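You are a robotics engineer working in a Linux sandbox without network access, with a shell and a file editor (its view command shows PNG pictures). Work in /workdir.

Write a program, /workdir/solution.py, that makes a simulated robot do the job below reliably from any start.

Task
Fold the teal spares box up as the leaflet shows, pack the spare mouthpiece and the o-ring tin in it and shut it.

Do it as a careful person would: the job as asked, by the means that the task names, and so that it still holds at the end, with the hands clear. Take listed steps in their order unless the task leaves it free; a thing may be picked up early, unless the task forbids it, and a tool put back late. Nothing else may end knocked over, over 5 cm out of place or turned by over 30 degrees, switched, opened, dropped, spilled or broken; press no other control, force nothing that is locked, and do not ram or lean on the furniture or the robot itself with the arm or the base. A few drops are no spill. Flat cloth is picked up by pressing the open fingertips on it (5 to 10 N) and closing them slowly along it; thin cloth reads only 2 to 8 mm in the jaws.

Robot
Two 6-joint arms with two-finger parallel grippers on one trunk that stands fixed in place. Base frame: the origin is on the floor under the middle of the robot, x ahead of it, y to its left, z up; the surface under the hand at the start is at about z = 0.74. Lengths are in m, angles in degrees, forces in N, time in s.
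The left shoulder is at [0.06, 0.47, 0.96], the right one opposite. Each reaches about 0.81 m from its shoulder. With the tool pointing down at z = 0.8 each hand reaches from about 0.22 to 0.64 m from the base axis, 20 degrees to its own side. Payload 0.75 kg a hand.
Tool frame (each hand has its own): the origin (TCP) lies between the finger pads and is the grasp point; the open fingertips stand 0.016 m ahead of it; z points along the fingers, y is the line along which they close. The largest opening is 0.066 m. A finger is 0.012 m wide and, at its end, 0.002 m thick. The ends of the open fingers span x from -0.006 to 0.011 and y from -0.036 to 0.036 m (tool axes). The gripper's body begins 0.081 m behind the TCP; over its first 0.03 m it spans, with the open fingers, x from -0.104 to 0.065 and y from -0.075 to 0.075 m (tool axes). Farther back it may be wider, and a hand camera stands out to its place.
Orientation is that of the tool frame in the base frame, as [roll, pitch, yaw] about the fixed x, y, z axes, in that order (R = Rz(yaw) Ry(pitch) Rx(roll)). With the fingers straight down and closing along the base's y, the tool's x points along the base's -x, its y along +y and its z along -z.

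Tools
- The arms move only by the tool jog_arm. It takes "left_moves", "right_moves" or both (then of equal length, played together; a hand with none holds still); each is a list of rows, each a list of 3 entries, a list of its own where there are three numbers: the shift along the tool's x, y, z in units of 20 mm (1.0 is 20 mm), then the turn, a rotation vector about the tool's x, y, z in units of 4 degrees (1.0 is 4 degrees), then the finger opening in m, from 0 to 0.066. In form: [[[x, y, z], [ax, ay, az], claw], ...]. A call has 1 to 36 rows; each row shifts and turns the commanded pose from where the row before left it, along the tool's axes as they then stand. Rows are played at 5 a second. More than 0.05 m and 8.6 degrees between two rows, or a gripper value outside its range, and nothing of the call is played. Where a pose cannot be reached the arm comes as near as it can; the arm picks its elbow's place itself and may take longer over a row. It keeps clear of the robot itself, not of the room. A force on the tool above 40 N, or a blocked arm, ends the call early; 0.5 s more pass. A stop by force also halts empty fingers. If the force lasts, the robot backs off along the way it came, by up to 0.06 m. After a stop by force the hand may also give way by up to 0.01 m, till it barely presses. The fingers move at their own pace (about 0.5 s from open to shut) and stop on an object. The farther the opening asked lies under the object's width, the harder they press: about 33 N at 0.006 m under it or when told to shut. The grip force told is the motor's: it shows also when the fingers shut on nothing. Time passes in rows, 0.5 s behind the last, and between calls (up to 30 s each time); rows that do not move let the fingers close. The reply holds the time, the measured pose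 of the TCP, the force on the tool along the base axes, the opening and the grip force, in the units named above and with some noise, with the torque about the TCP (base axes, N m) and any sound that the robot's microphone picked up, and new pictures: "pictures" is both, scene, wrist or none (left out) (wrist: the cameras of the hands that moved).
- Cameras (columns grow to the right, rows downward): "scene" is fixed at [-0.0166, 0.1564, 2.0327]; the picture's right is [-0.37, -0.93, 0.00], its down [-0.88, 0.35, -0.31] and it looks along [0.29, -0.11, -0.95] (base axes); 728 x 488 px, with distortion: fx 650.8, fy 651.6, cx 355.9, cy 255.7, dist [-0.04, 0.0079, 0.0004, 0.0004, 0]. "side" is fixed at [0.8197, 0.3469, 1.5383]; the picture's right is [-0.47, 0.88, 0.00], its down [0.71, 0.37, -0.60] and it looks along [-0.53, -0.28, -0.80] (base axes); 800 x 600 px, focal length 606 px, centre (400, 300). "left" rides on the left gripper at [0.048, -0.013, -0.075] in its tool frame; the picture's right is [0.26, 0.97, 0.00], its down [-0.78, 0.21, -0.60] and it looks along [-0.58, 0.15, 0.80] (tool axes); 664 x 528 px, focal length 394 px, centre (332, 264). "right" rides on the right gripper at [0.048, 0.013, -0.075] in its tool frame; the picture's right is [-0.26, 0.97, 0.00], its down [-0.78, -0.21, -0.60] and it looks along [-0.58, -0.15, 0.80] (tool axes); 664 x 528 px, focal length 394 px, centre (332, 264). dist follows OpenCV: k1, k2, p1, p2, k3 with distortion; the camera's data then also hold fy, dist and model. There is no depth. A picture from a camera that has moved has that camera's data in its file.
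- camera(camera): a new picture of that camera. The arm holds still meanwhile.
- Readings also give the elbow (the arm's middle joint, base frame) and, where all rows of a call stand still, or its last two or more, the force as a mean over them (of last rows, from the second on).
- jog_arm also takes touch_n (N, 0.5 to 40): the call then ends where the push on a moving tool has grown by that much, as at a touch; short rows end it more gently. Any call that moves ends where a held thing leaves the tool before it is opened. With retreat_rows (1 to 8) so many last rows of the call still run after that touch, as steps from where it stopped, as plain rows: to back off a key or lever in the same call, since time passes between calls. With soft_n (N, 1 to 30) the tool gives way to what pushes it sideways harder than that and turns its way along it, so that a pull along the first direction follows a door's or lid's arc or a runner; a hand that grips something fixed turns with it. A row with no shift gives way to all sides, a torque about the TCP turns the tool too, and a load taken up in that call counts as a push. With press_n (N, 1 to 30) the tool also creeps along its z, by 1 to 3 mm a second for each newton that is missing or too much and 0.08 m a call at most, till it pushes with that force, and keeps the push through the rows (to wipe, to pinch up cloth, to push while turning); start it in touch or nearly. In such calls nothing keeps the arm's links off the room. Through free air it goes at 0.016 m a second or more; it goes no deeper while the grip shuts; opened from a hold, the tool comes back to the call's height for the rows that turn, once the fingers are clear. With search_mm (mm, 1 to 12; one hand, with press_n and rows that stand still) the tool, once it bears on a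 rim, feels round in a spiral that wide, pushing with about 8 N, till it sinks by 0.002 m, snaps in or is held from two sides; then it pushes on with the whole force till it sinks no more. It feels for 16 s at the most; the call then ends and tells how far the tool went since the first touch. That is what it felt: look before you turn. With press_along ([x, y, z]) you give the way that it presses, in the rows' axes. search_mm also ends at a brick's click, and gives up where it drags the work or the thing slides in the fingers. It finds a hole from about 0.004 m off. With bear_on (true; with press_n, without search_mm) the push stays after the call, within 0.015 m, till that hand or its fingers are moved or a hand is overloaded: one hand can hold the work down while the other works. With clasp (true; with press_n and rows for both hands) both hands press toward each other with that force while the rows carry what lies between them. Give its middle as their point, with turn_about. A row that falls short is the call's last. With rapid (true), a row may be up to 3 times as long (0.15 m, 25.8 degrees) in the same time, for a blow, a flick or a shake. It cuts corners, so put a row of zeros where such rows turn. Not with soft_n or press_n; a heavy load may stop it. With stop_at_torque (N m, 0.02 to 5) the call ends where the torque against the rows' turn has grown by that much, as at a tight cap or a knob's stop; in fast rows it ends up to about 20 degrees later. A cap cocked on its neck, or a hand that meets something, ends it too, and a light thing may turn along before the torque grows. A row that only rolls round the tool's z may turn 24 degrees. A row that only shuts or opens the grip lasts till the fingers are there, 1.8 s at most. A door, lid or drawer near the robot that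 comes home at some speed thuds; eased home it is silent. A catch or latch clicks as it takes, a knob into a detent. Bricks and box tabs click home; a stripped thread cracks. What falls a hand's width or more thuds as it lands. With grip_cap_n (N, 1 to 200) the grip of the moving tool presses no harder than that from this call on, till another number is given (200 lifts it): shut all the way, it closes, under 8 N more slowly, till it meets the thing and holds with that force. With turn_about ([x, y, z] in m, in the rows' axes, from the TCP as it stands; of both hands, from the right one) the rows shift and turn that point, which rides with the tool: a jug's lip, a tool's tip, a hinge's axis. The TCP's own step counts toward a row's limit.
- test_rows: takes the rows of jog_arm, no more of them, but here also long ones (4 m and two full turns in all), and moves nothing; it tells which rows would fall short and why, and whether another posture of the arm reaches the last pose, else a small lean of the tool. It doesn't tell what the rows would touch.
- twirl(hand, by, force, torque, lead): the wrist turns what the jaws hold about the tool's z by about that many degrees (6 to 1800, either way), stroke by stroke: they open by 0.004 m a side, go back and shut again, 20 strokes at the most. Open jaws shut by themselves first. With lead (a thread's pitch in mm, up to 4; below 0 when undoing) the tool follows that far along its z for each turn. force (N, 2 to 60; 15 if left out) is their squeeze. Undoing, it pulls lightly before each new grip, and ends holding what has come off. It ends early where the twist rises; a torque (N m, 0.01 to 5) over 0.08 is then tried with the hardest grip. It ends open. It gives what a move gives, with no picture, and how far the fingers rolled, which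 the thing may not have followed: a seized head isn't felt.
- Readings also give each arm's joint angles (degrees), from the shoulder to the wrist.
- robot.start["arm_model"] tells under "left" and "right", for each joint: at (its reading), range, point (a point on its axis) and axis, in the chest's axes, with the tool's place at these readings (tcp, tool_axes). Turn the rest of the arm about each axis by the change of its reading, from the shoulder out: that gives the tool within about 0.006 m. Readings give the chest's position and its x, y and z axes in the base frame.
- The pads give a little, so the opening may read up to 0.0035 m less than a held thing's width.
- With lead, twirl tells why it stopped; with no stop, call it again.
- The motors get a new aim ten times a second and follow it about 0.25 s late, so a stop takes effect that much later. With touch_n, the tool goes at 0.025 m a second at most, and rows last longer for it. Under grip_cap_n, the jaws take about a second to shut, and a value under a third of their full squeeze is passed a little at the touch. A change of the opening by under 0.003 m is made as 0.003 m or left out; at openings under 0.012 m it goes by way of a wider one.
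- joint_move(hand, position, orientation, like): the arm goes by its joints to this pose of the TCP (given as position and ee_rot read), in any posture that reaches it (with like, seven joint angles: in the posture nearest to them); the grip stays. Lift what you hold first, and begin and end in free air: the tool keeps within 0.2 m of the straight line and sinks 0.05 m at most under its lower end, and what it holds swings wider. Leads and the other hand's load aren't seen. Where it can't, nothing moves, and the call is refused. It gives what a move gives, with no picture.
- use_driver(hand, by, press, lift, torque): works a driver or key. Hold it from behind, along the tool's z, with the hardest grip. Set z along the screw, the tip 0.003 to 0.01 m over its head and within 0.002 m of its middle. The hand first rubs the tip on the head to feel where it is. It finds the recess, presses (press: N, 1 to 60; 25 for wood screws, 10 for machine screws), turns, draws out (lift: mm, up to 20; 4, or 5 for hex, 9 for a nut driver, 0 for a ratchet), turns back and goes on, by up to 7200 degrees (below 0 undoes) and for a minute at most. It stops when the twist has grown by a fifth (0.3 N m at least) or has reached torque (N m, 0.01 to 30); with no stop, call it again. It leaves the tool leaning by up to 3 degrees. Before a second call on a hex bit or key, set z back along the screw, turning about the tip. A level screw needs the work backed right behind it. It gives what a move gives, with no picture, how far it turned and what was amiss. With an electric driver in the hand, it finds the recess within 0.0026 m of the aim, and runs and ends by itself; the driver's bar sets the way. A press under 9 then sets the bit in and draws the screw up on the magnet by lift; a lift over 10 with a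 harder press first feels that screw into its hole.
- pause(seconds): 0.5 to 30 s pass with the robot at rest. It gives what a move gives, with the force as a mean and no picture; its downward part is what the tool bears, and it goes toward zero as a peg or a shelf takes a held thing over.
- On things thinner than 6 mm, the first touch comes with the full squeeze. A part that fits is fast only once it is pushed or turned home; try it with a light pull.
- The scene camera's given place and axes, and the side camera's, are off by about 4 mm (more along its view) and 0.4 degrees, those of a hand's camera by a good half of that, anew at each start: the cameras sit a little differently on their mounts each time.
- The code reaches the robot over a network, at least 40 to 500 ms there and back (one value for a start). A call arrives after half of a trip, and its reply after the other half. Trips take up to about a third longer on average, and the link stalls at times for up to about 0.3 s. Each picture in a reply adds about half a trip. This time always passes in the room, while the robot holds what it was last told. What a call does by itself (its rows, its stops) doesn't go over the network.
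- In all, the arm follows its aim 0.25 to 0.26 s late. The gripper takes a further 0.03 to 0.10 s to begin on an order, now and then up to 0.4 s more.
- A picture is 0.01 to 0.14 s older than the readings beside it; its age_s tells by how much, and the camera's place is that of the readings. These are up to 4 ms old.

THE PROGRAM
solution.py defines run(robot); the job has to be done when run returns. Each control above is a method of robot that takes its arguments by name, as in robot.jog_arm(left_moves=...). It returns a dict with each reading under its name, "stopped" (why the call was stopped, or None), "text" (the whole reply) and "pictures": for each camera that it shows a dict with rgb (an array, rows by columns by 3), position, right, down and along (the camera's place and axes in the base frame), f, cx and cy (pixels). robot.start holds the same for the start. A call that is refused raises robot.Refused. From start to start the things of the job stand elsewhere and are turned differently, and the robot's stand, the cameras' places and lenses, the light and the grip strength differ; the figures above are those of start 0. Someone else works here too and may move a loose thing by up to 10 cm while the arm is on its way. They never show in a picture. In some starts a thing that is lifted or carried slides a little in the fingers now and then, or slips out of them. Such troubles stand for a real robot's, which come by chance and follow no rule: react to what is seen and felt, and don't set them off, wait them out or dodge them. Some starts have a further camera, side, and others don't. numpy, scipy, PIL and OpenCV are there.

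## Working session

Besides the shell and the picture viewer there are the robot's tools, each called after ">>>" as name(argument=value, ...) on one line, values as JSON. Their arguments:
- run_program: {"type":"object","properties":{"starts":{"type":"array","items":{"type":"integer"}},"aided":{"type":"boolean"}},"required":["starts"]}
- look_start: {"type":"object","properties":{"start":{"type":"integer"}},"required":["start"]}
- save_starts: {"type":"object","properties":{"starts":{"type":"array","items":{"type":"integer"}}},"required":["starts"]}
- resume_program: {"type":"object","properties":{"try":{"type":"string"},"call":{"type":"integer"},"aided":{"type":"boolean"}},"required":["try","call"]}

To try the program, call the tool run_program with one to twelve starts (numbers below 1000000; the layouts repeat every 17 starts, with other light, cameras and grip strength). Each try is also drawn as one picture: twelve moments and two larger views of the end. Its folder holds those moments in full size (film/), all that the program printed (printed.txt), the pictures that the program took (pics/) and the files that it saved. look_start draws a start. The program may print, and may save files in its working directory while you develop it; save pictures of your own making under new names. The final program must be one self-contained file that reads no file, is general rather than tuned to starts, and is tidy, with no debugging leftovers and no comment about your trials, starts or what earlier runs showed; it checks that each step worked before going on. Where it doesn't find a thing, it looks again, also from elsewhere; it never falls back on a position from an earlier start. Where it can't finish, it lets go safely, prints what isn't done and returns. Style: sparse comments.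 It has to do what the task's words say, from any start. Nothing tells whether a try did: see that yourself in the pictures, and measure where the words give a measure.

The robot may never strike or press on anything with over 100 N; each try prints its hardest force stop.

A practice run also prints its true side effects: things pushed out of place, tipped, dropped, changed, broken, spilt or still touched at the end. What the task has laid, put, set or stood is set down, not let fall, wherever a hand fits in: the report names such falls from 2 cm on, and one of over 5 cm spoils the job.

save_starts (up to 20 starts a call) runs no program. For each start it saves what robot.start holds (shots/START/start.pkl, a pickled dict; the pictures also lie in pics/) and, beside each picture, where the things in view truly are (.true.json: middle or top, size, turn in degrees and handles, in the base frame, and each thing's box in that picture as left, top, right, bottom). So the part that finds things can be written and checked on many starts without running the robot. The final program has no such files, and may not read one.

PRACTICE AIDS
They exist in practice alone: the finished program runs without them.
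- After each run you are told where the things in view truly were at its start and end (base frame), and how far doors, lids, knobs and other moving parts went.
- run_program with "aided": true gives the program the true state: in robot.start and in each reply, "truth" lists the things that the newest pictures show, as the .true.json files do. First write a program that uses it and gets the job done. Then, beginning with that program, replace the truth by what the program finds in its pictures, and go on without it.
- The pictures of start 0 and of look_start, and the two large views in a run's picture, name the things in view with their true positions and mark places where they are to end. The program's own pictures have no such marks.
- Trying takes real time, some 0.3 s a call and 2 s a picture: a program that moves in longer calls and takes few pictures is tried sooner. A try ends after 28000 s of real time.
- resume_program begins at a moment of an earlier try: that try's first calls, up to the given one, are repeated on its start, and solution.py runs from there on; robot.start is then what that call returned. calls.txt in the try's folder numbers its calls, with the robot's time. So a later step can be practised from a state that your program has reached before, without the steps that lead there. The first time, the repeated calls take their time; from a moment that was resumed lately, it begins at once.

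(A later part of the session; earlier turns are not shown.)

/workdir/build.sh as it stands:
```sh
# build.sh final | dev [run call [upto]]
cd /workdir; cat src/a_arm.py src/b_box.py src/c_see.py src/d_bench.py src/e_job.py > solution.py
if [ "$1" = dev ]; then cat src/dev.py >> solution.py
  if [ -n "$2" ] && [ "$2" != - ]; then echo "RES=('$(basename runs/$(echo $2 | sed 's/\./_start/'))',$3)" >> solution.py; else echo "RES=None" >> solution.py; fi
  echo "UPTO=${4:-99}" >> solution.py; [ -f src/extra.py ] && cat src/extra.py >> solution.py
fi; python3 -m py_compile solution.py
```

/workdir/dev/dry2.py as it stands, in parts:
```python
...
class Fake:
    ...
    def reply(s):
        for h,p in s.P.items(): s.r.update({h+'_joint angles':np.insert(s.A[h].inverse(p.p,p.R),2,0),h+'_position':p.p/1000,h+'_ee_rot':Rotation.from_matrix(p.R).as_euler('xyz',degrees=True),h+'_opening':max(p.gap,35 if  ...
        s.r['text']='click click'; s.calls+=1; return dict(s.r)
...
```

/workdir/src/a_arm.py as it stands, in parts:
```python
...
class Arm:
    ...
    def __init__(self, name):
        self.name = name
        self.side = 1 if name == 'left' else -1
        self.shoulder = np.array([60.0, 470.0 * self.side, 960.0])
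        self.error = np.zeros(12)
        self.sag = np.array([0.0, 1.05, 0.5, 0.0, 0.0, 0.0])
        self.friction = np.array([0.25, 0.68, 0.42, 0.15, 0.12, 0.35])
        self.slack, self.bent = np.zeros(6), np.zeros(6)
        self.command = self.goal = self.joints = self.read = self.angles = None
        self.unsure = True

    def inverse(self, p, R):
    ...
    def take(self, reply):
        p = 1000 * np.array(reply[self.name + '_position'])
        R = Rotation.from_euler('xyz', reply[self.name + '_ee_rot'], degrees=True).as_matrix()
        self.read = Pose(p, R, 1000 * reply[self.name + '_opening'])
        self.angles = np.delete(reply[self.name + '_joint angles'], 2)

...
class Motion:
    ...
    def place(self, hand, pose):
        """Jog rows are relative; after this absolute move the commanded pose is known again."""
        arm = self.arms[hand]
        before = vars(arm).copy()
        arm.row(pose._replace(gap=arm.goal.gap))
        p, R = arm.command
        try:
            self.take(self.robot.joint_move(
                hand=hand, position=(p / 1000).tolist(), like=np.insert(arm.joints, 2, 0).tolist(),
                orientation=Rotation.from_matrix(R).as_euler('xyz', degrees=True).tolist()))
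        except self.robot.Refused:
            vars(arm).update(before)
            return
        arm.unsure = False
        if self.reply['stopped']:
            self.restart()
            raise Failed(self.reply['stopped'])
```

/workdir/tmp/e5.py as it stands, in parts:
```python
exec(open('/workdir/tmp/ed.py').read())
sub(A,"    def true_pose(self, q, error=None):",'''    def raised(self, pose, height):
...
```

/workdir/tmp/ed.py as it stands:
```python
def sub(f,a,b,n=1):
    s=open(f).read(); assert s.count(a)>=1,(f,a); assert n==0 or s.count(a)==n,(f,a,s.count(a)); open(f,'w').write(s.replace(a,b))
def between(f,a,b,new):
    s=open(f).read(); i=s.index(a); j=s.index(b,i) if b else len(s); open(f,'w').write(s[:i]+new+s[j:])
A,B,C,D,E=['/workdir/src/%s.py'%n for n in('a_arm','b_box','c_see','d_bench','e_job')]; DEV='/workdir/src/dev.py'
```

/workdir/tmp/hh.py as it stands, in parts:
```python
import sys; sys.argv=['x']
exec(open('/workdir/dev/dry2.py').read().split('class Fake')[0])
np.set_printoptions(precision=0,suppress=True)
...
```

>>> run_program(starts=[8,16,21,19,25,23], aided=true)

```text
start 8: the program ran to its end; ended at 740 s after 400 calls; force stops 0; side effects: none; picture: runs/067_start8/film.png
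truly, at the start (base frame, m): teal spares box middle [0.478, -0.002, 0.741], turned -10.0 degrees; spare mouthpiece middle [0.455, 0.326, 0.749], turned 5.0 degrees; teal spares box inside top [0.478, 0.0, 0.742], turned -10.0 degrees; o-ring tin middle [0.46, -0.217, 0.748], turned -93.0 degrees; teal spares box left back ear middle [0.387, 0.102, 0.741], turned to 0.0 degrees (shut 90.0, open 0.0); teal spares box left lid wing middle [0.412, 0.185, 0.741], turned to 0.0 degrees (shut 90.0, open 0.0); teal spares box left side middle [0.371, 0.017, 0.741], turned to -0.0 degrees (shut 90.0, open 0.0); teal spares box left front ear middle [0.357, -0.068, 0.741], turned to -0.0 degrees (shut 90.0, open 0.0); teal spares box inner wall middle [0.453, -0.145, 0.741], turned to -0.0 degrees (shut 90.0, open 0.0); teal spares box wall top middle [0.458, -0.116, 0.741], turned to -0.0 degrees (shut 90.0, open 0.0); teal spares box back wall middle [0.493, 0.084, 0.741], turned to -0.0 degrees (shut 90.0, open 0.0); teal spares box lid middle [0.507, 0.166, 0.741], turned to -0.0 degrees (shut 90.0, open 0.0); teal spares box front wall middle [0.463, -0.087, 0.741], turned to -0.0 degrees (shut 90.0, open 0.0); teal spares box lid flap middle [0.521, 0.243, 0.741], turned to -0.0 degrees (shut 90.0, open 0.0); teal spares box right front ear middle [0.569, -0.105, 0.741], turned to -0.0 degrees (shut 90.0, open 0.0); teal spares box right lid wing middle [0.604, 0.152, 0.741], turned to 0.0 degrees (shut 90.0, open 0.0)
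truly, at the end (base frame, m): teal spares box middle [0.354, -0.007, 0.741], turned 4.0 degrees; spare mouthpiece middle [0.455, 0.326, 0.749], turned 5.0 degrees; teal spares box inside top [0.354, -0.006, 0.742], turned 4.0 degrees; o-ring tin middle [0.33, -0.276, 0.748], turned -93.0 degrees; teal spares box inner wall middle [0.365, -0.151, 0.741], turned to 0.8 degrees (shut 90.0, open 0.0); teal spares box lid middle [0.341, 0.162, 0.741], turned to 0.0 degrees (shut 90.0, open 0.0); teal spares box wall top middle [0.363, -0.123, 0.741], turned to -0.8 degrees (shut 90.0, open 0.0); teal spares box left front ear middle [0.306, -0.069, 0.769], turned to 87.7 degrees (shut 90.0, open 0.0); teal spares box right front ear middle [0.411, -0.061, 0.769], turned to 87.2 degrees (shut 90.0, open 0.0); teal spares box right back ear middle [0.402, 0.055, 0.769], turned to 88.3 degrees (shut 90.0, open 0.0); teal spares box left back ear middle [0.262, 0.072, 0.768], turned to -7.9 degrees (shut 90.0, open 0.0); teal spares box front wall middle [0.361, -0.093, 0.741], turned to -0.0 degrees (shut 90.0, open 0.0); teal spares box back wall middle [0.348, 0.08, 0.741], turned to -0.0 degrees (shut 90.0, open 0.0); teal spares box lid flap middle [0.335, 0.241, 0.741], turned to 0.0 degrees (shut 90.0, open 0.0); teal spares box right lid wing middle [0.438, 0.173, 0.741], turned to 0.3 degrees (shut 90.0, open 0.0); teal spares box left lid wing middle [0.244, 0.158, 0.741], turned to 0.3 degrees (shut 90.0, open 0.0)
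truly, parts that move: teal spares box left back ear turns from 90 (shut) to 0 (open) degrees: 0 at the start, -22.4 to 0.2 on the way, -7.9 at the end; teal spares box left lid wing turns from 90 (shut) to 0 (open) degrees: 0 at the start, 0 to 0.3 on the way, 0.3 at the end; teal spares box left side turns from 90 (shut) to 0 (open) degrees: -0 at the start, -0 to 147.2 on the way, 87.7 at the end; teal spares box left front ear turns from 90 (shut) to 0 (open) degrees: -0 at the start, -22.4 to 149.8 on the way, 87.7 at the end; teal spares box inner wall turns from 90 (shut) to 0 (open) degrees: -0 at the start, -0 to 0.9 on the way, 0.8 at the end; teal spares box wall top turns from 90 (shut) to 0 (open) degrees: -0 at the start, -0.8 to 0.5 on the way, -0.8 at the end; teal spares box back wall turns from 90 (shut) to 0 (open) degrees: -0 at the start, -3 to 0.2 on the way, -0 at the end; teal spares box lid turns from 90 (shut) to 0 (open) degrees: -0 at the start, -0.1 to 2.1 on the way, 0 at the end
fold an ear: the left hand fell short
fold an ear: the left hand fell short
fold an ear: the left hand fell short
fold an ear: the left hand fell short
Stopped: could not fold an ear. Not done: fold the ears; latch the front wall; fold the back wall, wings and flap; pack the mouthpiece; pack the tin; shut the lid.
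retries: ['slide the blank into reach x2', 'fold a side wall x2', 'slide the blank into reach x3', 'fold an ear x4'] calls 400 pics 92 real 1078s cpu 51s 09:09:00

start 16: the program ran to its end; ended at 612 s after 341 calls; force stops 0; side effects: none; picture: runs/067_start16/film.png
truly, at the start (base frame, m): teal spares box middle [0.336, -0.025, 0.741], turned -3.0 degrees; spare mouthpiece middle [0.355, 0.3, 0.749], turned 17.0 degrees; teal spares box inside top [0.336, -0.024, 0.742], turned -3.0 degrees; o-ring tin middle [0.282, -0.252, 0.748], turned -129.0 degrees; teal spares box lid middle [0.345, 0.145, 0.741], turned to -0.0 degrees (shut 90.0, open 0.0); teal spares box right lid wing middle [0.443, 0.143, 0.741], turned to 0.0 degrees (shut 90.0, open 0.0); teal spares box lid flap middle [0.349, 0.223, 0.741], turned to -0.0 degrees (shut 90.0, open 0.0); teal spares box back wall middle [0.341, 0.062, 0.741], turned to -0.0 degrees (shut 90.0, open 0.0); teal spares box right back ear middle [0.448, 0.055, 0.741], turned to 0.0 degrees (shut 90.0, open 0.0); teal spares box left lid wing middle [0.248, 0.153, 0.741], turned to 0.0 degrees (shut 90.0, open 0.0); teal spares box left back ear middle [0.233, 0.067, 0.741], turned to 0.0 degrees (shut 90.0, open 0.0); spares box leaflet middle [0.64, 0.107, 0.873], turned -98.0 degrees; teal spares box right side middle [0.444, -0.03, 0.741], turned to -0.0 degrees (shut 90.0, open 0.0); teal spares box left side middle [0.228, -0.019, 0.741], turned to -0.0 degrees (shut 90.0, open 0.0); teal spares box inner wall middle [0.328, -0.17, 0.741], turned to -0.0 degrees (shut 90.0, open 0.0); teal spares box wall top middle [0.33, -0.141, 0.741], turned to -0.0 degrees (shut 90.0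, open 0.0)
truly, at the end (base frame, m): teal spares box middle [0.349, -0.009, 0.741], turned 2.0 degrees; spare mouthpiece middle [0.355, 0.3, 0.749], turned 17.0 degrees; teal spares box inside top [0.349, -0.007, 0.742], turned 2.0 degrees; o-ring tin middle [0.331, -0.277, 0.748], turned -128.0 degrees; teal spares box inner wall middle [0.354, -0.154, 0.742], turned to -0.0 degrees (shut 90.0, open 0.0); teal spares box lid middle [0.344, 0.161, 0.741], turned to 0.0 degrees (shut 90.0, open 0.0); teal spares box wall top middle [0.353, -0.125, 0.741], turned to 0.9 degrees (shut 90.0, open 0.0); teal spares box left front ear middle [0.3, -0.068, 0.768], turned to 88.1 degrees (shut 90.0, open 0.0); teal spares box right front ear middle [0.403, -0.065, 0.768], turned to 88.3 degrees (shut 90.0, open 0.0); teal spares box right back ear middle [0.433, 0.08, 0.768], turned to -9.3 degrees (shut 90.0, open 0.0); teal spares box front wall middle [0.352, -0.095, 0.741], turned to 0.2 degrees (shut 90.0, open 0.0); teal spares box left back ear middle [0.256, 0.073, 0.768], turned to -19.5 degrees (shut 90.0, open 0.0); teal spares box back wall middle [0.347, 0.078, 0.741], turned to -0.0 degrees (shut 90.0, open 0.0); teal spares box lid flap middle [0.342, 0.24, 0.741], turned to 0.0 degrees (shut 90.0, open 0.0); teal spares box right lid wing middle [0.442, 0.167, 0.741], turned to 0.3 degrees (shut 90.0, open 0.0); teal spares box left lid wing middle [0.247, 0.161, 0.741], turned to 0.3 degrees (shut 90.0, open 0.0)
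truly, parts that move: teal spares box lid turns from 90 (shut) to 0 (open) degrees: -0 at the start, -0.1 to 0.4 on the way, 0 at the end; teal spares box right lid wing turns from 90 (shut) to 0 (open) degrees: 0 at the start, 0 to 0.3 on the way, 0.3 at the end; teal spares box lid flap turns from 90 (shut) to 0 (open) degrees: -0 at the start, -0 to -0 on the way, 0 at the end; teal spares box back wall turns from 90 (shut) to 0 (open) degrees: -0 at the start, -0.4 to 0.8 on the way, -0 at the end; teal spares box right back ear turns from 90 (shut) to 0 (open) degrees: 0 at the start, -24.5 to 0.2 on the way, -9.3 at the end; teal spares box left lid wing turns from 90 (shut) to 0 (open) degrees: 0 at the start, 0 to 0.3 on the way, 0.3 at the end; teal spares box left back ear turns from 90 (shut) to 0 (open) degrees: 0 at the start, -41.9 to 0.2 on the way, -19.5 at the end; teal spares box right side turns from 90 (shut) to 0 (open) degrees: -0 at the start, -0 to 148 on the way, 88.6 at the end
fold an ear: the left hand fell short
fold an ear: the left hand fell short
fold an ear: the left hand fell short
fold an ear: the left hand fell short
Stopped: could not fold an ear. Not done: fold the ears; latch the front wall; fold the back wall, wings and flap; pack the mouthpiece; pack the tin; shut the lid.
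retries: ['fold a side wall x2', 'lift a side wall x3', 'fold an ear x4'] calls 341 pics 81 real 868s cpu 40s 09:09:27

start 21: the program ran to its end; ended at 40 s after 28 calls; force stops 0; side effects: none; picture: runs/067_start21/film.png
truly, at the start (base frame, m): teal spares box middle [0.404, 0.055, 0.741], turned -15.0 degrees; spare mouthpiece middle [0.45, 0.399, 0.749], turned -6.0 degrees; teal spares box inside top [0.405, 0.056, 0.742], turned -15.0 degrees; o-ring tin middle [0.459, -0.164, 0.748], turned -66.0 degrees; teal spares box left lid wing middle [0.355, 0.247, 0.741], turned to 0.0 degrees (shut 90.0, open 0.0); teal spares box left back ear middle [0.322, 0.166, 0.741], turned to 0.0 degrees (shut 90.0, open 0.0); teal spares box left front ear middle [0.278, -0.001, 0.741], turned to -0.0 degrees (shut 90.0, open 0.0); teal spares box lid middle [0.448, 0.219, 0.741], turned to -0.0 degrees (shut 90.0, open 0.0); teal spares box back wall middle [0.427, 0.139, 0.741], turned to -0.0 degrees (shut 90.0, open 0.0); teal spares box wall top middle [0.374, -0.057, 0.741], turned to -0.0 degrees (shut 90.0, open 0.0); teal spares box inner wall middle [0.367, -0.085, 0.741], turned to -0.0 degrees (shut 90.0, open 0.0); teal spares box front wall middle [0.382, -0.029, 0.741], turned to -0.0 degrees (shut 90.0, open 0.0); teal spares box lid flap middle [0.468, 0.295, 0.741], turned to -0.0 degrees (shut 90.0, open 0.0); teal spares box left side middle [0.3, 0.083, 0.741], turned to -0.0 degrees (shut 90.0, open 0.0); teal spares box right lid wing middle [0.543, 0.197, 0.741], turned to 0.0 degrees (shut 90.0, open 0.0); teal spares box right back ear middle [0.531, 0.111, 0.741], turned to 0.0 degrees (shut 90.0, open 0.0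)
truly, at the end (base frame, m): teal spares box middle [0.404, 0.055, 0.741], turned -15.0 degrees; spare mouthpiece middle [0.45, 0.399, 0.749], turned -6.0 degrees; teal spares box inside top [0.405, 0.056, 0.742], turned -15.0 degrees; o-ring tin middle [0.459, -0.164, 0.748], turned -66.0 degrees; teal spares box back wall middle [0.427, 0.139, 0.741], turned to -0.0 degrees (shut 90.0, open 0.0); teal spares box inner wall middle [0.367, -0.085, 0.741], turned to -0.0 degrees (shut 90.0, open 0.0); teal spares box wall top middle [0.374, -0.057, 0.741], turned to -0.0 degrees (shut 90.0, open 0.0); teal spares box front wall middle [0.382, -0.029, 0.741], turned to -0.0 degrees (shut 90.0, open 0.0); teal spares box lid middle [0.448, 0.219, 0.741], turned to -0.0 degrees (shut 90.0, open 0.0); teal spares box right back ear middle [0.531, 0.111, 0.741], turned to 0.0 degrees (shut 90.0, open 0.0); teal spares box left back ear middle [0.322, 0.166, 0.741], turned to 0.0 degrees (shut 90.0, open 0.0); teal spares box right side middle [0.509, 0.027, 0.741], turned to -0.0 degrees (shut 90.0, open 0.0); teal spares box right lid wing middle [0.543, 0.197, 0.741], turned to 0.0 degrees (shut 90.0, open 0.0); teal spares box left side middle [0.3, 0.083, 0.741], turned to -0.0 degrees (shut 90.0, open 0.0); teal spares box left front ear middle [0.278, -0.001, 0.741], turned to -0.0 degrees (shut 90.0, open 0.0); teal spares box left lid wing middle [0.355, 0.247, 0.741], turned to 0.0 degrees (shut 90.0, open 0.0)
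truly, parts that move: teal spares box left lid wing turns from 90 (shut) to 0 (open) degrees: 0 at the start, 0 to 0 on the way, 0 at the end; teal spares box left back ear turns from 90 (shut) to 0 (open) degrees: 0 at the start, 0 to 0 on the way, 0 at the end; teal spares box left front ear turns from 90 (shut) to 0 (open) degrees: -0 at the start, -0 to -0 on the way, -0 at the end; teal spares box lid turns from 90 (shut) to 0 (open) degrees: -0 at the start, -0 to -0 on the way, -0 at the end; teal spares box back wall turns from 90 (shut) to 0 (open) degrees: -0 at the start, -0 to -0 on the way, -0 at the end; teal spares box wall top turns from 90 (shut) to 0 (open) degrees: -0 at the start, -0 to -0 on the way, -0 at the end; teal spares box inner wall turns from 90 (shut) to 0 (open) degrees: -0 at the start, -0 to -0 on the way, -0 at the end; teal spares box front wall turns from 90 (shut) to 0 (open) degrees: -0 at the start, -0 to -0 on the way, -0 at the end
Stopped: the left hand fell short. Not done: find the box; make room; fold the side walls; fold the ears; latch the front wall; fold the back wall, wings and flap; pack the mouthpiece; pack the tin; shut the lid.
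retries: [] calls 28 pics 6 real 51s cpu 2s 09:09:00

start 19: the program ran to its end; ended at 51 s after 27 calls; force stops 0; side effects: none; picture: runs/067_start19/film.png
truly, at the start (base frame, m): teal spares box middle [0.277, 0.1, 0.741], turned -23.0 degrees; spare mouthpiece middle [0.32, 0.405, 0.749], turned 0.0 degrees; teal spares box inside top [0.277, 0.101, 0.742], turned -23.0 degrees; o-ring tin middle [0.325, -0.131, 0.748], turned -89.0 degrees; teal spares box lid flap middle [0.373, 0.329, 0.741], turned to -0.0 degrees (shut 90.0, open 0.0); teal spares box right front ear middle [0.343, -0.021, 0.741], turned to -0.0 degrees (shut 90.0, open 0.0); teal spares box wall top middle [0.232, -0.007, 0.741], turned to -0.0 degrees (shut 90.0, open 0.0); teal spares box front wall middle [0.243, 0.02, 0.741], turned to -0.0 degrees (shut 90.0, open 0.0); teal spares box inner wall middle [0.221, -0.034, 0.741], turned to -0.0 degrees (shut 90.0, open 0.0); teal spares box left lid wing middle [0.254, 0.297, 0.741], turned to 0.0 degrees (shut 90.0, open 0.0); teal spares box lid middle [0.342, 0.257, 0.741], turned to -0.0 degrees (shut 90.0, open 0.0); teal spares box right side middle [0.377, 0.058, 0.741], turned to -0.0 degrees (shut 90.0, open 0.0); teal spares box right lid wing middle [0.434, 0.222, 0.741], turned to 0.0 degrees (shut 90.0, open 0.0); teal spares box left front ear middle [0.144, 0.062, 0.741], turned to -0.0 degrees (shut 90.0, open 0.0); teal spares box left side middle [0.177, 0.142, 0.741], turned to -0.0 degrees (shut 90.0, open 0.0); teal spares box right back ear middle [0.409, 0.138, 0.741], turned to 0.0 degrees (shut 90.0, open 0.0)
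truly, at the end (base frame, m): teal spares box middle [0.277, 0.1, 0.741], turned -23.0 degrees; spare mouthpiece middle [0.32, 0.405, 0.749], turned 0.0 degrees; teal spares box inside top [0.277, 0.101, 0.742], turned -23.0 degrees; o-ring tin middle [0.325, -0.131, 0.748], turned -89.0 degrees; teal spares box inner wall middle [0.221, -0.034, 0.741], turned to -0.0 degrees (shut 90.0, open 0.0); teal spares box wall top middle [0.232, -0.007, 0.741], turned to -0.0 degrees (shut 90.0, open 0.0); teal spares box front wall middle [0.243, 0.02, 0.741], turned to -0.0 degrees (shut 90.0, open 0.0); teal spares box right back ear middle [0.409, 0.138, 0.741], turned to 0.0 degrees (shut 90.0, open 0.0); teal spares box back wall middle [0.31, 0.18, 0.741], turned to -0.0 degrees (shut 90.0, open 0.0); teal spares box right front ear middle [0.343, -0.021, 0.741], turned to -0.0 degrees (shut 90.0, open 0.0); teal spares box right side middle [0.377, 0.058, 0.741], turned to -0.0 degrees (shut 90.0, open 0.0); teal spares box right lid wing middle [0.434, 0.222, 0.741], turned to 0.0 degrees (shut 90.0, open 0.0); teal spares box left front ear middle [0.144, 0.062, 0.741], turned to -0.0 degrees (shut 90.0, open 0.0); teal spares box lid middle [0.342, 0.257, 0.741], turned to -0.0 degrees (shut 90.0, open 0.0); teal spares box left side middle [0.177, 0.142, 0.741], turned to -0.0 degrees (shut 90.0, open 0.0); teal spares box left back ear middle [0.211, 0.221, 0.741], turned to 0.0 degrees (shut 90.0, open 0.0)
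truly, parts that move: teal spares box lid flap turns from 90 (shut) to 0 (open) degrees: -0 at the start, -0 to -0 on the way, -0 at the end; teal spares box right front ear turns from 90 (shut) to 0 (open) degrees: -0 at the start, -0 to -0 on the way, -0 at the end; teal spares box wall top turns from 90 (shut) to 0 (open) degrees: -0 at the start, -0 to -0 on the way, -0 at the end; teal spares box front wall turns from 90 (shut) to 0 (open) degrees: -0 at the start, -0 to -0 on the way, -0 at the end; teal spares box inner wall turns from 90 (shut) to 0 (open) degrees: -0 at the start, -0 to -0 on the way, -0 at the end; teal spares box left lid wing turns from 90 (shut) to 0 (open) degrees: 0 at the start, 0 to 0 on the way, 0 at the end; teal spares box lid turns from 90 (shut) to 0 (open) degrees: -0 at the start, -0 to -0 on the way, -0 at the end; teal spares box right side turns from 90 (shut) to 0 (open) degrees: -0 at the start, -0 to -0 on the way, -0 at the end
Stopped: the left hand fell short. Not done: find the box; make room; fold the side walls; fold the ears; latch the front wall; fold the back wall, wings and flap; pack the mouthpiece; pack the tin; shut the lid.
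retries: [] calls 27 pics 6 real 60s cpu 2s 09:09:01

start 25: the program ran to its end; ended at 41 s after 28 calls; force stops 0; side effects: none; picture: runs/067_start25/film.png
truly, at the start (base frame, m): teal spares box middle [0.478, -0.001, 0.741], turned -10.0 degrees; spare mouthpiece middle [0.455, 0.326, 0.749], turned 5.0 degrees; teal spares box inside top [0.478, 0.0, 0.742], turned -10.0 degrees; o-ring tin middle [0.461, -0.217, 0.748], turned -93.0 degrees; teal spares box left lid wing middle [0.412, 0.186, 0.741], turned to 0.0 degrees (shut 90.0, open 0.0); teal spares box left back ear middle [0.387, 0.102, 0.741], turned to 0.0 degrees (shut 90.0, open 0.0); teal spares box lid middle [0.507, 0.166, 0.741], turned to -0.0 degrees (shut 90.0, open 0.0); teal spares box lid flap middle [0.521, 0.243, 0.741], turned to -0.0 degrees (shut 90.0, open 0.0); teal spares box left front ear middle [0.357, -0.068, 0.741], turned to -0.0 degrees (shut 90.0, open 0.0); teal spares box back wall middle [0.493, 0.084, 0.741], turned to -0.0 degrees (shut 90.0, open 0.0); teal spares box left side middle [0.371, 0.017, 0.741], turned to -0.0 degrees (shut 90.0, open 0.0); teal spares box wall top middle [0.458, -0.116, 0.741], turned to -0.0 degrees (shut 90.0, open 0.0); teal spares box inner wall middle [0.453, -0.144, 0.741], turned to -0.0 degrees (shut 90.0, open 0.0); teal spares box front wall middle [0.463, -0.087, 0.741], turned to -0.0 degrees (shut 90.0, open 0.0); teal spares box right lid wing middle [0.604, 0.152, 0.741], turned to 0.0 degrees (shut 90.0, open 0.0); teal spares box right back ear middle [0.599, 0.065, 0.741], turned to 0.0 degrees (shut 90.0, open 0.0)
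truly, at the end (base frame, m): teal spares box middle [0.478, -0.001, 0.741], turned -10.0 degrees; spare mouthpiece middle [0.455, 0.326, 0.749], turned 5.0 degrees; teal spares box inside top [0.478, 0.0, 0.742], turned -10.0 degrees; o-ring tin middle [0.461, -0.217, 0.748], turned -93.0 degrees; teal spares box inner wall middle [0.453, -0.144, 0.741], turned to -0.0 degrees (shut 90.0, open 0.0); teal spares box wall top middle [0.458, -0.116, 0.741], turned to -0.0 degrees (shut 90.0, open 0.0); teal spares box left back ear middle [0.387, 0.102, 0.741], turned to 0.0 degrees (shut 90.0, open 0.0); teal spares box front wall middle [0.463, -0.087, 0.741], turned to -0.0 degrees (shut 90.0, open 0.0); teal spares box back wall middle [0.493, 0.084, 0.741], turned to -0.0 degrees (shut 90.0, open 0.0); teal spares box left side middle [0.371, 0.017, 0.741], turned to -0.0 degrees (shut 90.0, open 0.0); teal spares box left lid wing middle [0.412, 0.186, 0.741], turned to 0.0 degrees (shut 90.0, open 0.0); teal spares box right front ear middle [0.569, -0.105, 0.741], turned to -0.0 degrees (shut 90.0, open 0.0); teal spares box lid middle [0.507, 0.166, 0.741], turned to -0.0 degrees (shut 90.0, open 0.0); teal spares box left front ear middle [0.357, -0.068, 0.741], turned to -0.0 degrees (shut 90.0, open 0.0); teal spares box right back ear middle [0.599, 0.065, 0.741], turned to 0.0 degrees (shut 90.0, open 0.0); teal spares box right side middle [0.584, -0.02, 0.741], turned to -0.0 degrees (shut 90.0, open 0.0)
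truly, parts that move: teal spares box left lid wing turns from 90 (shut) to 0 (open) degrees: 0 at the start, 0 to 0 on the way, 0 at the end; teal spares box left back ear turns from 90 (shut) to 0 (open) degrees: 0 at the start, 0 to 0 on the way, 0 at the end; teal spares box lid turns from 90 (shut) to 0 (open) degrees: -0 at the start, -0 to -0 on the way, -0 at the end; teal spares box lid flap turns from 90 (shut) to 0 (open) degrees: -0 at the start, -0 to -0 on the way, -0 at the end; teal spares box left front ear turns from 90 (shut) to 0 (open) degrees: -0 at the start, -0 to -0 on the way, -0 at the end; teal spares box back wall turns from 90 (shut) to 0 (open) degrees: -0 at the start, -0 to -0 on the way, -0 at the end; teal spares box left side turns from 90 (shut) to 0 (open) degrees: -0 at the start, -0 to -0 on the way, -0 at the end; teal spares box wall top turns from 90 (shut) to 0 (open) degrees: -0 at the start, -0 to -0 on the way, -0 at the end
Stopped: the left hand fell short. Not done: find the box; make room; fold the side walls; fold the ears; latch the front wall; fold the back wall, wings and flap; pack the mouthpiece; pack the tin; shut the lid.
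retries: [] calls 28 pics 6 real 51s cpu 3s 09:09:27

start 23: the program ran to its end; ended at 634 s after 309 calls; force stops 0; side effects: none; picture: runs/067_start23/film.png
truly, at the start (base frame, m): teal spares box middle [0.371, -0.112, 0.741], turned 0.0 degrees; spare mouthpiece middle [0.346, 0.234, 0.749], turned -3.0 degrees; teal spares box inside top [0.371, -0.111, 0.742], turned 0.0 degrees; o-ring tin middle [0.37, -0.315, 0.748], turned -90.0 degrees; teal spares box inner wall middle [0.37, -0.257, 0.741], turned to -0.0 degrees (shut 90.0, open 0.0); teal spares box wall top middle [0.37, -0.228, 0.741], turned to -0.0 degrees (shut 90.0, open 0.0); teal spares box front wall middle [0.371, -0.199, 0.741], turned to -0.0 degrees (shut 90.0, open 0.0); teal spares box right front ear middle [0.478, -0.2, 0.741], turned to -0.0 degrees (shut 90.0, open 0.0); teal spares box left front ear middle [0.263, -0.198, 0.741], turned to -0.0 degrees (shut 90.0, open 0.0); teal spares box right side middle [0.479, -0.113, 0.741], turned to -0.0 degrees (shut 90.0, open 0.0); teal spares box left side middle [0.263, -0.112, 0.741], turned to -0.0 degrees (shut 90.0, open 0.0); blue hose middle [0.502, -0.455, 0.744]; teal spares box left lid wing middle [0.275, 0.061, 0.741], turned to 0.0 degrees (shut 90.0, open 0.0); teal spares box left back ear middle [0.264, -0.026, 0.741], turned to 0.0 degrees (shut 90.0, open 0.0); teal spares box lid middle [0.372, 0.057, 0.741], turned to -0.0 degrees (shut 90.0, open 0.0); teal spares box back wall middle [0.372, -0.026, 0.741], turned to -0.0 degrees (shut 90.0, open 0.0)
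truly, at the end (base frame, m): teal spares box middle [0.349, -0.009, 0.741], turned 2.0 degrees; spare mouthpiece middle [0.387, 0.326, 0.749], turned -3.0 degrees; teal spares box inside top [0.349, -0.008, 0.742], turned 2.0 degrees; o-ring tin middle [0.37, -0.315, 0.748], turned -90.0 degrees; teal spares box inner wall middle [0.355, -0.154, 0.742], turned to -0.0 degrees (shut 90.0, open 0.0); teal spares box lid middle [0.343, 0.16, 0.741], turned to 0.1 degrees (shut 90.0, open 0.0); teal spares box wall top middle [0.354, -0.126, 0.741], turned to 0.5 degrees (shut 90.0, open 0.0); teal spares box right front ear middle [0.404, -0.066, 0.769], turned to 88.1 degrees (shut 90.0, open 0.0); teal spares box left front ear middle [0.3, -0.07, 0.768], turned to 87.7 degrees (shut 90.0, open 0.0); teal spares box right back ear middle [0.431, 0.08, 0.768], turned to -6.4 degrees (shut 90.0, open 0.0); teal spares box left back ear middle [0.259, 0.072, 0.768], turned to -11.3 degrees (shut 90.0, open 0.0); teal spares box front wall middle [0.353, -0.096, 0.741], turned to 0.5 degrees (shut 90.0, open 0.0); teal spares box back wall middle [0.346, 0.077, 0.741], turned to -0.2 degrees (shut 90.0, open 0.0); teal spares box lid flap middle [0.34, 0.239, 0.741], turned to 0.0 degrees (shut 90.0, open 0.0); teal spares box left lid wing middle [0.245, 0.159, 0.741], turned to 0.3 degrees (shut 90.0, open 0.0); teal spares box right lid wing middle [0.44, 0.167, 0.741], turned to 0.3 degrees (shut 90.0, open 0.0)
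truly, parts that move: teal spares box inner wall turns from 90 (shut) to 0 (open) degrees: -0 at the start, -0 to -0 on the way, -0 at the end; teal spares box wall top turns from 90 (shut) to 0 (open) degrees: -0 at the start, -0 to 0.6 on the way, 0.5 at the end; teal spares box front wall turns from 90 (shut) to 0 (open) degrees: -0 at the start, -0 to 0.6 on the way, 0.5 at the end; teal spares box right front ear turns from 90 (shut) to 0 (open) degrees: -0 at the start, -19.3 to 148.4 on the way, 88.1 at the end; teal spares box left front ear turns from 90 (shut) to 0 (open) degrees: -0 at the start, -27.7 to 150.2 on the way, 87.7 at the end; teal spares box right side turns from 90 (shut) to 0 (open) degrees: -0 at the start, -0 to 146.3 on the way, 87.2 at the end; teal spares box left side turns from 90 (shut) to 0 (open) degrees: -0 at the start, -0 to 149.9 on the way, 89.6 at the end; teal spares box left lid wing turns from 90 (shut) to 0 (open) degrees: 0 at the start, 0 to 0.3 on the way, 0.3 at the end
fold an ear: the left hand fell short
fold an ear: the left hand fell short
fold an ear: the left hand fell short
fold an ear: the left hand fell short
Stopped: could not fold an ear. Not done: fold the ears; latch the front wall; fold the back wall, wings and flap; pack the mouthpiece; pack the tin; shut the lid.
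retries: ['slide the blank into reach x2', 'fold an ear x4'] calls 309 pics 74 real 914s cpu 47s 09:09:01
```

```bash
cd /workdir && for s in 21 19; do cut -c1-230 runs/067_start$s/log.txt | head -30; done; grep -E "JOINT|TEXT|FAILED|REFUSED" runs/067_start23/log.txt | cut -c1-230 | head -40
```

```text
   #3 JOINT_MOVE left [ 0.1 -0.2  0.  -0.1 -0.2  0.3  0.1]
   #4 JOINT_MOVE right [-0.1 -0.4  0.  -0.1 -0.1  0.2 -0.5]
#7 begin lrs [404 55 -15.0] e(1.7 -2.0 0.2) n1 366/4
#8 spot mouthpiece scene [450.1 398.5  82. ] e[ 0.1 -0.5 -2. ] 
#9 spot tin scene [ 461. -167.    0.] e[ 2. -3.  0.] 
   #12 JOINT_MOVE left [   0.     0.2    0.    -0.1   59.4    0.2 -193.5]
   #14 JOINT_MOVE left [  -0.3    0.1    0.     0.  -121.8  -94.6   30.6]
#15 survey l [404 55 -14.9] e(1.2 2.1 -0.2) n1 123/4
   #16 TEXT left hand out of reach, approached as far as the arm can: row 20 (row 20: joint 6 at its end (1 is at the shoulder); short by 0.004 m and 4.0 degrees)
   #19 TEXT left hand out of reach, approached as far as the arm can: row 3 (row 3: joint 6 at its end (1 is at the shoulder); short by 0.022 m and 1.0 degrees)
   #22 TEXT left hand out of reach, approached as far as the arm can: row 3 (row 3: joint 6 at its end (1 is at the shoulder); short by 0.023 m and 1.0 degrees)
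retries: [] calls 28 pics 6 real 51s cpu 2s 09:09:00
   #3 JOINT_MOVE left [ 0.   0.   0.  -0.3  0.1  0.5 -0.3]
   #4 JOINT_MOVE right [ 0.1 -0.5  0.   0.1  0.1  0.1 -0.3]
#7 begin lrs [277 100 -22.7] e(7.4 -3.3 0.4) n1 225/5
#8 spot mouthpiece scene [324.7 403.8  90. ] e[ 4.7 -1.2  0. ] 
#9 spot tin scene [ 333. -135.    0.] e[ 8. -4.  0.] 
   #12 JOINT_MOVE left [  -0.2    0.2    0.     0.2   67.4   -0.3 -211.6]
   #14 JOINT_MOVE left [   0.1   -0.3    0.     0.4 -115.6  -82.8   38.1]
#15 survey l [277 100 -22.8] e(6.5 -1.7 0.6) n1 76/4
   #16 TEXT left hand out of reach, approached as far as the arm can: row 29 (row 29: joint 6 at its end (1 is at the shoulder); short by 0.002 m and 3.0 degrees)
   #19 TEXT left hand out of reach, approached as far as the arm can: row 2 (row 2: joint 6 at its end (1 is at the shoulder); short by 0.012 m and 1.0 degrees)
   #22 TEXT left hand out of reach, approached as far as the arm can: row 2 (row 2: joint 6 at its end (1 is at the shoulder); short by 0.012 m and 1.0 degrees)
   #25 TEXT left hand out of reach, approached as far as the arm can: row 2 (row 2: joint 6 at its end (1 is at the shoulder); short by 0.011 m and 1.0 degrees)
   #26 JOINT_MOVE left [  -3.1    0.9    0.    10.1 -142.7 -132.2  125. ]
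   #27 JOINT_MOVE right [  3.1   1.    0.   23.7  -8.  -38.7  28.4]
retries: [] calls 27 pics 6 real 60s cpu 2s 09:09:01
   #3 JOINT_MOVE left [ 0.1 -0.4  0.   0.1  0.   0.1  0.1]
   #4 JOINT_MOVE right [ 0.2 -0.3  0.   0.1 -0.1  0.1  0. ]
   #12 JOINT_MOVE left [   0.1    0.1    0.    -0.1   51.2   -0.1 -113.6]
   #14 JOINT_MOVE left [  -0.1    0.     0.     0.1   48.6    0.2 -108.3]
   #17 JOINT_MOVE left [ -0.1  -0.2   0.    0.2  11.9  -0.1 107.9]
   #20 JOINT_MOVE left [   0.     0.5    0.    -0.3   47.7    0.3 -101.6]
   #24 JOINT_MOVE left [   0.1    0.2    0.    -0.3   49.8    0.2 -106.9]
   #33 JOINT_MOVE left [  -0.    -0.2    0.     0.1   49.9   -0.1 -107.4]
   #37 JOINT_MOVE left [   0.1    0.     0.    -0.1   -0.9    0.1 -100.8]
   #40 JOINT_MOVE left [   0.2    0.1    0.    -0.1   -1.3    0.  -101.1]
   #59 JOINT_MOVE left [   0.     0.3    0.    -0.7   49.4    0.4 -106.4]
   #61 JOINT_MOVE left [  0.1   0.2   0.   -0.5  45.2   0.2 -95.6]
   #69 JOINT_MOVE left [ -0.    0.2   0.   -0.2  25.2   0.2 -39.9]
   #75 JOINT_MOVE left [  0.1   0.    0.   -0.1  30.1   0.3 -48.4]
   #77 JOINT_MOVE left [   0.    -0.1    0.     0.2   53.3   -0.3 -114.6]
   #80 JOINT_MOVE left [ -0.1   0.1   0.   -0.3  13.4   0.5 100.4]
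   #83 JOINT_MOVE left [  -0.     0.3    0.    -0.   125.4   -0.2 -200.1]
   #86 JOINT_MOVE left [  0.    0.2   0.    0.1 -26.1 -73.5 136.9]
   #89 JOINT_MOVE left [  -0.1    0.5    0.    -0.2 -126.4  -93.    64.6]
   #93 JOINT_MOVE left [ -0.4   0.2   0.   -0.2  30.3   0.1 -48.8]
   #106 JOINT_MOVE left [  0.1  -0.1   0.    0.2  30.5   0.1 -49.6]
   #109 JOINT_MOVE left [  -0.3    0.     0.     0.1  103.2    0.3 -129.4]
   #124 JOINT_MOVE left [ -0.3   0.6   0.   -0.4 -77.6 -60.9  52.7]
   #135 JOINT_MOVE left [   0.     0.3    0.    -0.3 -149.4  -56.5  131.1]
   #141 JOINT_MOVE left [ -0.    0.    0.   -0.1  40.3   0.2 -55.2]
   #156 JOINT_MOVE left [ -0.2   0.2   0.    0.2  41.    0.2 -56.4]
   #167 JOINT_MOVE left [ -0.1   0.4   0.   -0.8  32.    0.2 -51.6]
   #173 JOINT_MOVE left [ -0.2  -0.2   0.    0.1  32.9   0.2 -52.4]
   #175 JOINT_MOVE left [  -0.     0.1    0.     0.    64.4   -0.1 -126.6]
   #183 JOINT_MOVE left [   0.2    0.2    0.    -0.1 -116.   -85.8   43.7]
   #189 JOINT_MOVE left [  -0.3    0.2    0.    -0.3 -118.9  -77.    58.4]
   #191 JOINT_MOVE left [  -0.3    0.     0.     0.1   64.8   -0.2 -130.6]
   #199 JOINT_MOVE left [   0.1    0.2    0.    -0.3 -116.1  -85.1   44.2]
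   #205 JOINT_MOVE left [ -0.1  -0.1   0.   -0.1 -44.2 -63.3 -28.6]
   #218 JOINT_MOVE left [  -0.5    0.3    0.     0.3 -116.9  -81.3   49.6]
   #225 JOINT_MOVE left [  0.    0.    0.   -0.4 -45.2 -63.5 -27.5]
   #238 JOINT_MOVE left [  -0.3    0.1    0.     0.1 -117.6  -81.    50.9]
   #243 TEXT left hand out of reach, approached as far as the arm can: row 13 (row 13: joint 4 at its end (1 is at the shoulder); short by 0.005 m and 4.0 degrees)
#243 FAILED fold an ear the left hand fell short
   #253 JOINT_MOVE left [   0.2    0.6    0.    -0.1 -117.6  -81.    50.3]
```

```bash
cd /workdir && cat > tmp/p1.py <<'EOF'
exec(open('/workdir/tmp/ed.py').read())
sub(A,"""        self.shoulder = np""","""        self.signs = np.array([1, 1, 1, -self.side, 1, -self.side])
        self.shoulder = np""")
sub(A,"np.delete(reply[self.name + '_joint angles'], 2)","np.delete(reply[self.name + '_joint angles'], 2) * self.signs")
sub(A,"like=np.insert(arm.joints, 2, 0).tolist(),","like=np.insert(arm.joints * arm.signs, 2, 0).tolist(),")
sub('/workdir/dev/dry2.py',"np.insert(s.A[h].inverse(p.p,p.R),2,0)","np.insert(s.A[h].inverse(p.p,p.R)*s.A[h].signs,2,0)")
EOF
python3 tmp/p1.py && sh build.sh dev - 0 0; for s in 8 16 23; do echo == $s; sed -n '/STEP 1/,/STEP 2/p' runs/067_start$s/log.txt | grep -E "^#[0-9]+ >|FAILED" | cut -c1-150; done
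```

```text
== 8
#70 > lrs [389 -11 18.9] e(-4.3 -1.2 -0.1) n1 535/8
#86 > lrs [383 -13 23.1] e(-4.0 -1.5 -0.0) n1 522/11
#135 > ls [383 -13 23.1] e(-4.0 -1.6 -0.2) S+7 n2 238/9
#152 > lrs [383 -13 23.0] e(-3.4 -1.3 -0.1) S+86 n4 438/10
#169 > lrs [383 -13 23.1] e(-3.9 -1.5 -0.2) S+89 F+-7 B+-6 n8 490/28
#185 > rs [383 -13 23.2] e(-3.1 -2.2 -0.2) S-12 n6 222/57
#203 > lrs [383 -15 22.9] e(-3.7 -1.7 -0.4) S-88 F--8 B--8 n8 459/25
== 16
#70 > lrs [339 -9 21.1] e(-0.5 -2.2 0.1) n1 482/2
#119 > ls [340 -8 21.1] e(0.2 -1.5 0.1) S+8 W-0~3 n2 283/11
#136 > lrs [342 -6 21.2] e(0.1 -1.5 -0.0) S+87 F+-5 B+-5 W-0~3 n4 461/27
#152 > lrs [343 -4 21.3] e(0.5 -1.3 -0.1) S+89 F+-9 B+-9 W-0~3 n8 423/25
#167 > rs [343 -4 21.3] e(1.2 -1.2 -0.1) S-9(-8) W-0~4 n2 135/21
#182 > rs [344 -5 21.2] e(3.8 -1.1 -0.4) S-17(-15) W-0~4 n6 139/17
#197 > rs [344 -7 21.1] e(5.3 -0.8 -0.6) FL2 W+0(-2) S-21(-17) W-0~4 n2 141/23
#214 > lrs [344 -8 21.0] e(0.9 -1.7 0.1) FL-0 S-92 F--20 B--20 W-0~3 n8 393/42
== 23
#72 > lrs [373 -14 23.5] e(-1.1 -0.1 0.1) n1 552/3
#121 > ls [373 -15 23.5] e(-0.7 -0.3 0.1) S+9 n2 332/8
#138 > lrs [374 -15 23.6] e(-1.0 -0.2 0.1) S+88 F+-6 B+-6 n8 546/27
#153 > rs [374 -15 23.2] e(-0.9 -0.6 0.1) S-10 n2 236/22
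#170 > lrs [373 -16 23.0] e(-1.2 -0.7 0.0) S-89 F--11 B--11 n8 496/33
```

>>> run_program(starts=[21], aided=true)

```text
start 21: the program ran to its end; ended at 53 s after 27 calls; force stops 0; side effects: none; picture: runs/068_start21/film.png
truly, at the start (base frame, m): teal spares box middle [0.404, 0.055, 0.741], turned -15.0 degrees; spare mouthpiece middle [0.45, 0.399, 0.749], turned -6.0 degrees; teal spares box inside top [0.405, 0.056, 0.742], turned -15.0 degrees; o-ring tin middle [0.459, -0.164, 0.748], turned -66.0 degrees; teal spares box left lid wing middle [0.355, 0.247, 0.741], turned to 0.0 degrees (shut 90.0, open 0.0); teal spares box left back ear middle [0.322, 0.166, 0.741], turned to 0.0 degrees (shut 90.0, open 0.0); teal spares box left front ear middle [0.278, -0.001, 0.741], turned to -0.0 degrees (shut 90.0, open 0.0); teal spares box lid middle [0.448, 0.219, 0.741], turned to -0.0 degrees (shut 90.0, open 0.0); teal spares box back wall middle [0.427, 0.139, 0.741], turned to -0.0 degrees (shut 90.0, open 0.0); teal spares box wall top middle [0.374, -0.057, 0.741], turned to -0.0 degrees (shut 90.0, open 0.0); teal spares box inner wall middle [0.367, -0.085, 0.741], turned to -0.0 degrees (shut 90.0, open 0.0); teal spares box front wall middle [0.382, -0.029, 0.741], turned to -0.0 degrees (shut 90.0, open 0.0); teal spares box lid flap middle [0.468, 0.295, 0.741], turned to -0.0 degrees (shut 90.0, open 0.0); teal spares box left side middle [0.3, 0.083, 0.741], turned to -0.0 degrees (shut 90.0, open 0.0); teal spares box right lid wing middle [0.543, 0.197, 0.741], turned to 0.0 degrees (shut 90.0, open 0.0); teal spares box right back ear middle [0.531, 0.111, 0.741], turned to 0.0 degrees (shut 90.0, open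 0.0)
truly, at the end (base frame, m): teal spares box middle [0.404, 0.055, 0.741], turned -15.0 degrees; spare mouthpiece middle [0.45, 0.399, 0.749], turned -6.0 degrees; teal spares box inside top [0.405, 0.056, 0.742], turned -15.0 degrees; o-ring tin middle [0.459, -0.164, 0.748], turned -66.0 degrees; teal spares box lid middle [0.448, 0.219, 0.741], turned to -0.0 degrees (shut 90.0, open 0.0); teal spares box inner wall middle [0.367, -0.085, 0.741], turned to -0.0 degrees (shut 90.0, open 0.0); teal spares box wall top middle [0.374, -0.057, 0.741], turned to -0.0 degrees (shut 90.0, open 0.0); teal spares box back wall middle [0.427, 0.139, 0.741], turned to -0.0 degrees (shut 90.0, open 0.0); teal spares box front wall middle [0.382, -0.029, 0.741], turned to -0.0 degrees (shut 90.0, open 0.0); teal spares box left lid wing middle [0.355, 0.247, 0.741], turned to 0.0 degrees (shut 90.0, open 0.0); teal spares box lid flap middle [0.468, 0.295, 0.741], turned to -0.0 degrees (shut 90.0, open 0.0); teal spares box right lid wing middle [0.543, 0.197, 0.741], turned to 0.0 degrees (shut 90.0, open 0.0); teal spares box right front ear middle [0.486, -0.056, 0.741], turned to -0.0 degrees (shut 90.0, open 0.0); teal spares box left back ear middle [0.322, 0.166, 0.741], turned to 0.0 degrees (shut 90.0, open 0.0); teal spares box right back ear middle [0.531, 0.111, 0.741], turned to 0.0 degrees (shut 90.0, open 0.0); teal spares box left front ear middle [0.278, -0.001, 0.741], turned to -0.0 degrees (shut 90.0, open 0.0)
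truly, parts that move: teal spares box left lid wing turns from 90 (shut) to 0 (open) degrees: 0 at the start, 0 to 0 on the way, 0 at the end; teal spares box left back ear turns from 90 (shut) to 0 (open) degrees: 0 at the start, 0 to 0 on the way, 0 at the end; teal spares box left front ear turns from 90 (shut) to 0 (open) degrees: -0 at the start, -0 to -0 on the way, -0 at the end; teal spares box lid turns from 90 (shut) to 0 (open) degrees: -0 at the start, -0 to -0 on the way, -0 at the end; teal spares box back wall turns from 90 (shut) to 0 (open) degrees: -0 at the start, -0 to -0 on the way, -0 at the end; teal spares box wall top turns from 90 (shut) to 0 (open) degrees: -0 at the start, -0 to -0 on the way, -0 at the end; teal spares box inner wall turns from 90 (shut) to 0 (open) degrees: -0 at the start, -0 to -0 on the way, -0 at the end; teal spares box front wall turns from 90 (shut) to 0 (open) degrees: -0 at the start, -0 to -0 on the way, -0 at the end
The box is folded, packed and shut.
retries: [] calls 27 pics 11 real 73s cpu 4s 09:28:22
```

```bash
cd /workdir && cut -c1-160 runs/068_start21/log.txt
```

```text
   #3 JOINT_MOVE left [ 0.4 -0.1  0.  -0.1 -0.4  0.3  0.3]
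   #4 JOINT_MOVE right [ 0.2 -0.6  0.   0.1 -0.4 -0.   0. ]
#7 begin lrs [404 55 -15.0] e(1.6 -2.0 0.2) n1 366/4
#8 spot mouthpiece scene [450.  398.4  82. ] e[ 0.  -0.6 -2. ] 
#9 spot tin scene [ 461. -167.    0.] e[ 2. -3.  0.] 
#13 survey l [404 55 -14.9] e(1.4 0.1 0.0) n1 120/3
#15 survey l [404 55 -14.9] e(1.5 -0.3 0.2) n1 76/5
#17 survey l [404 55 -14.9] e(1.5 -0.0 0.1) n1 120/3
#21 survey r [404 55 -15.0] e(2.2 -0.9 0.4) n1 174/1
#23 survey r [404 55 -15.0] e(2.0 -0.9 0.3) n1 59/1
#25 survey r [404 55 -15.0] e(2.2 -1.1 0.4) n1 176/1
MARK STEP 0 27
retries: [] calls 27 pics 11 real 73s cpu 4s 09:28:22
```

```bash
cd /workdir && sh build.sh dev && python3 tmp/replay.py 067.16 167 197; grep -h -o -E " S-[0-9]+(\([+-][0-9]+\))?" runs/05[39]_*/log.txt runs/066_*/log.txt | grep -E "S-[0-9]\b|S-[12][0-9]\b" | tr '\n' ' '
```

```text
167 ['135/21', '131/21'] [ 1.2 -1.2 -0.1 -0.  -0.7  0.8  0.1  0.5  0.   1.3  0.3 -0.1 -1.3 -7.9  0.3  0.   0. ]
197 ['141/23', '138/22'] [  5.3  -0.8  -0.6  -1.6  -0.7   1.1   0.1   0.6  -0.    1.4   0.3  -0.   -2.1 -16.7   0.4  -0.    0. ]
 S-10(-9)  S-10(-9)  S-20(-2)  S-10  S-10  S-10  S-12  S-11  S-10(-1)  S-10(-1)  S-11  S-10  S-11  S-7(-7)  S-7(-6)  S-17(-9)  S-17(-9)  S-10  S-10  S-11(-9)  S-11(-9)  S-21  S-10  S-12  S-11  S-10(-8)  S-10(-8)  S-19  S-9(-8)  S-9(-8)  S-20(-4)  S-20(-4)  S-11  S-11  S-10  S-11 
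```

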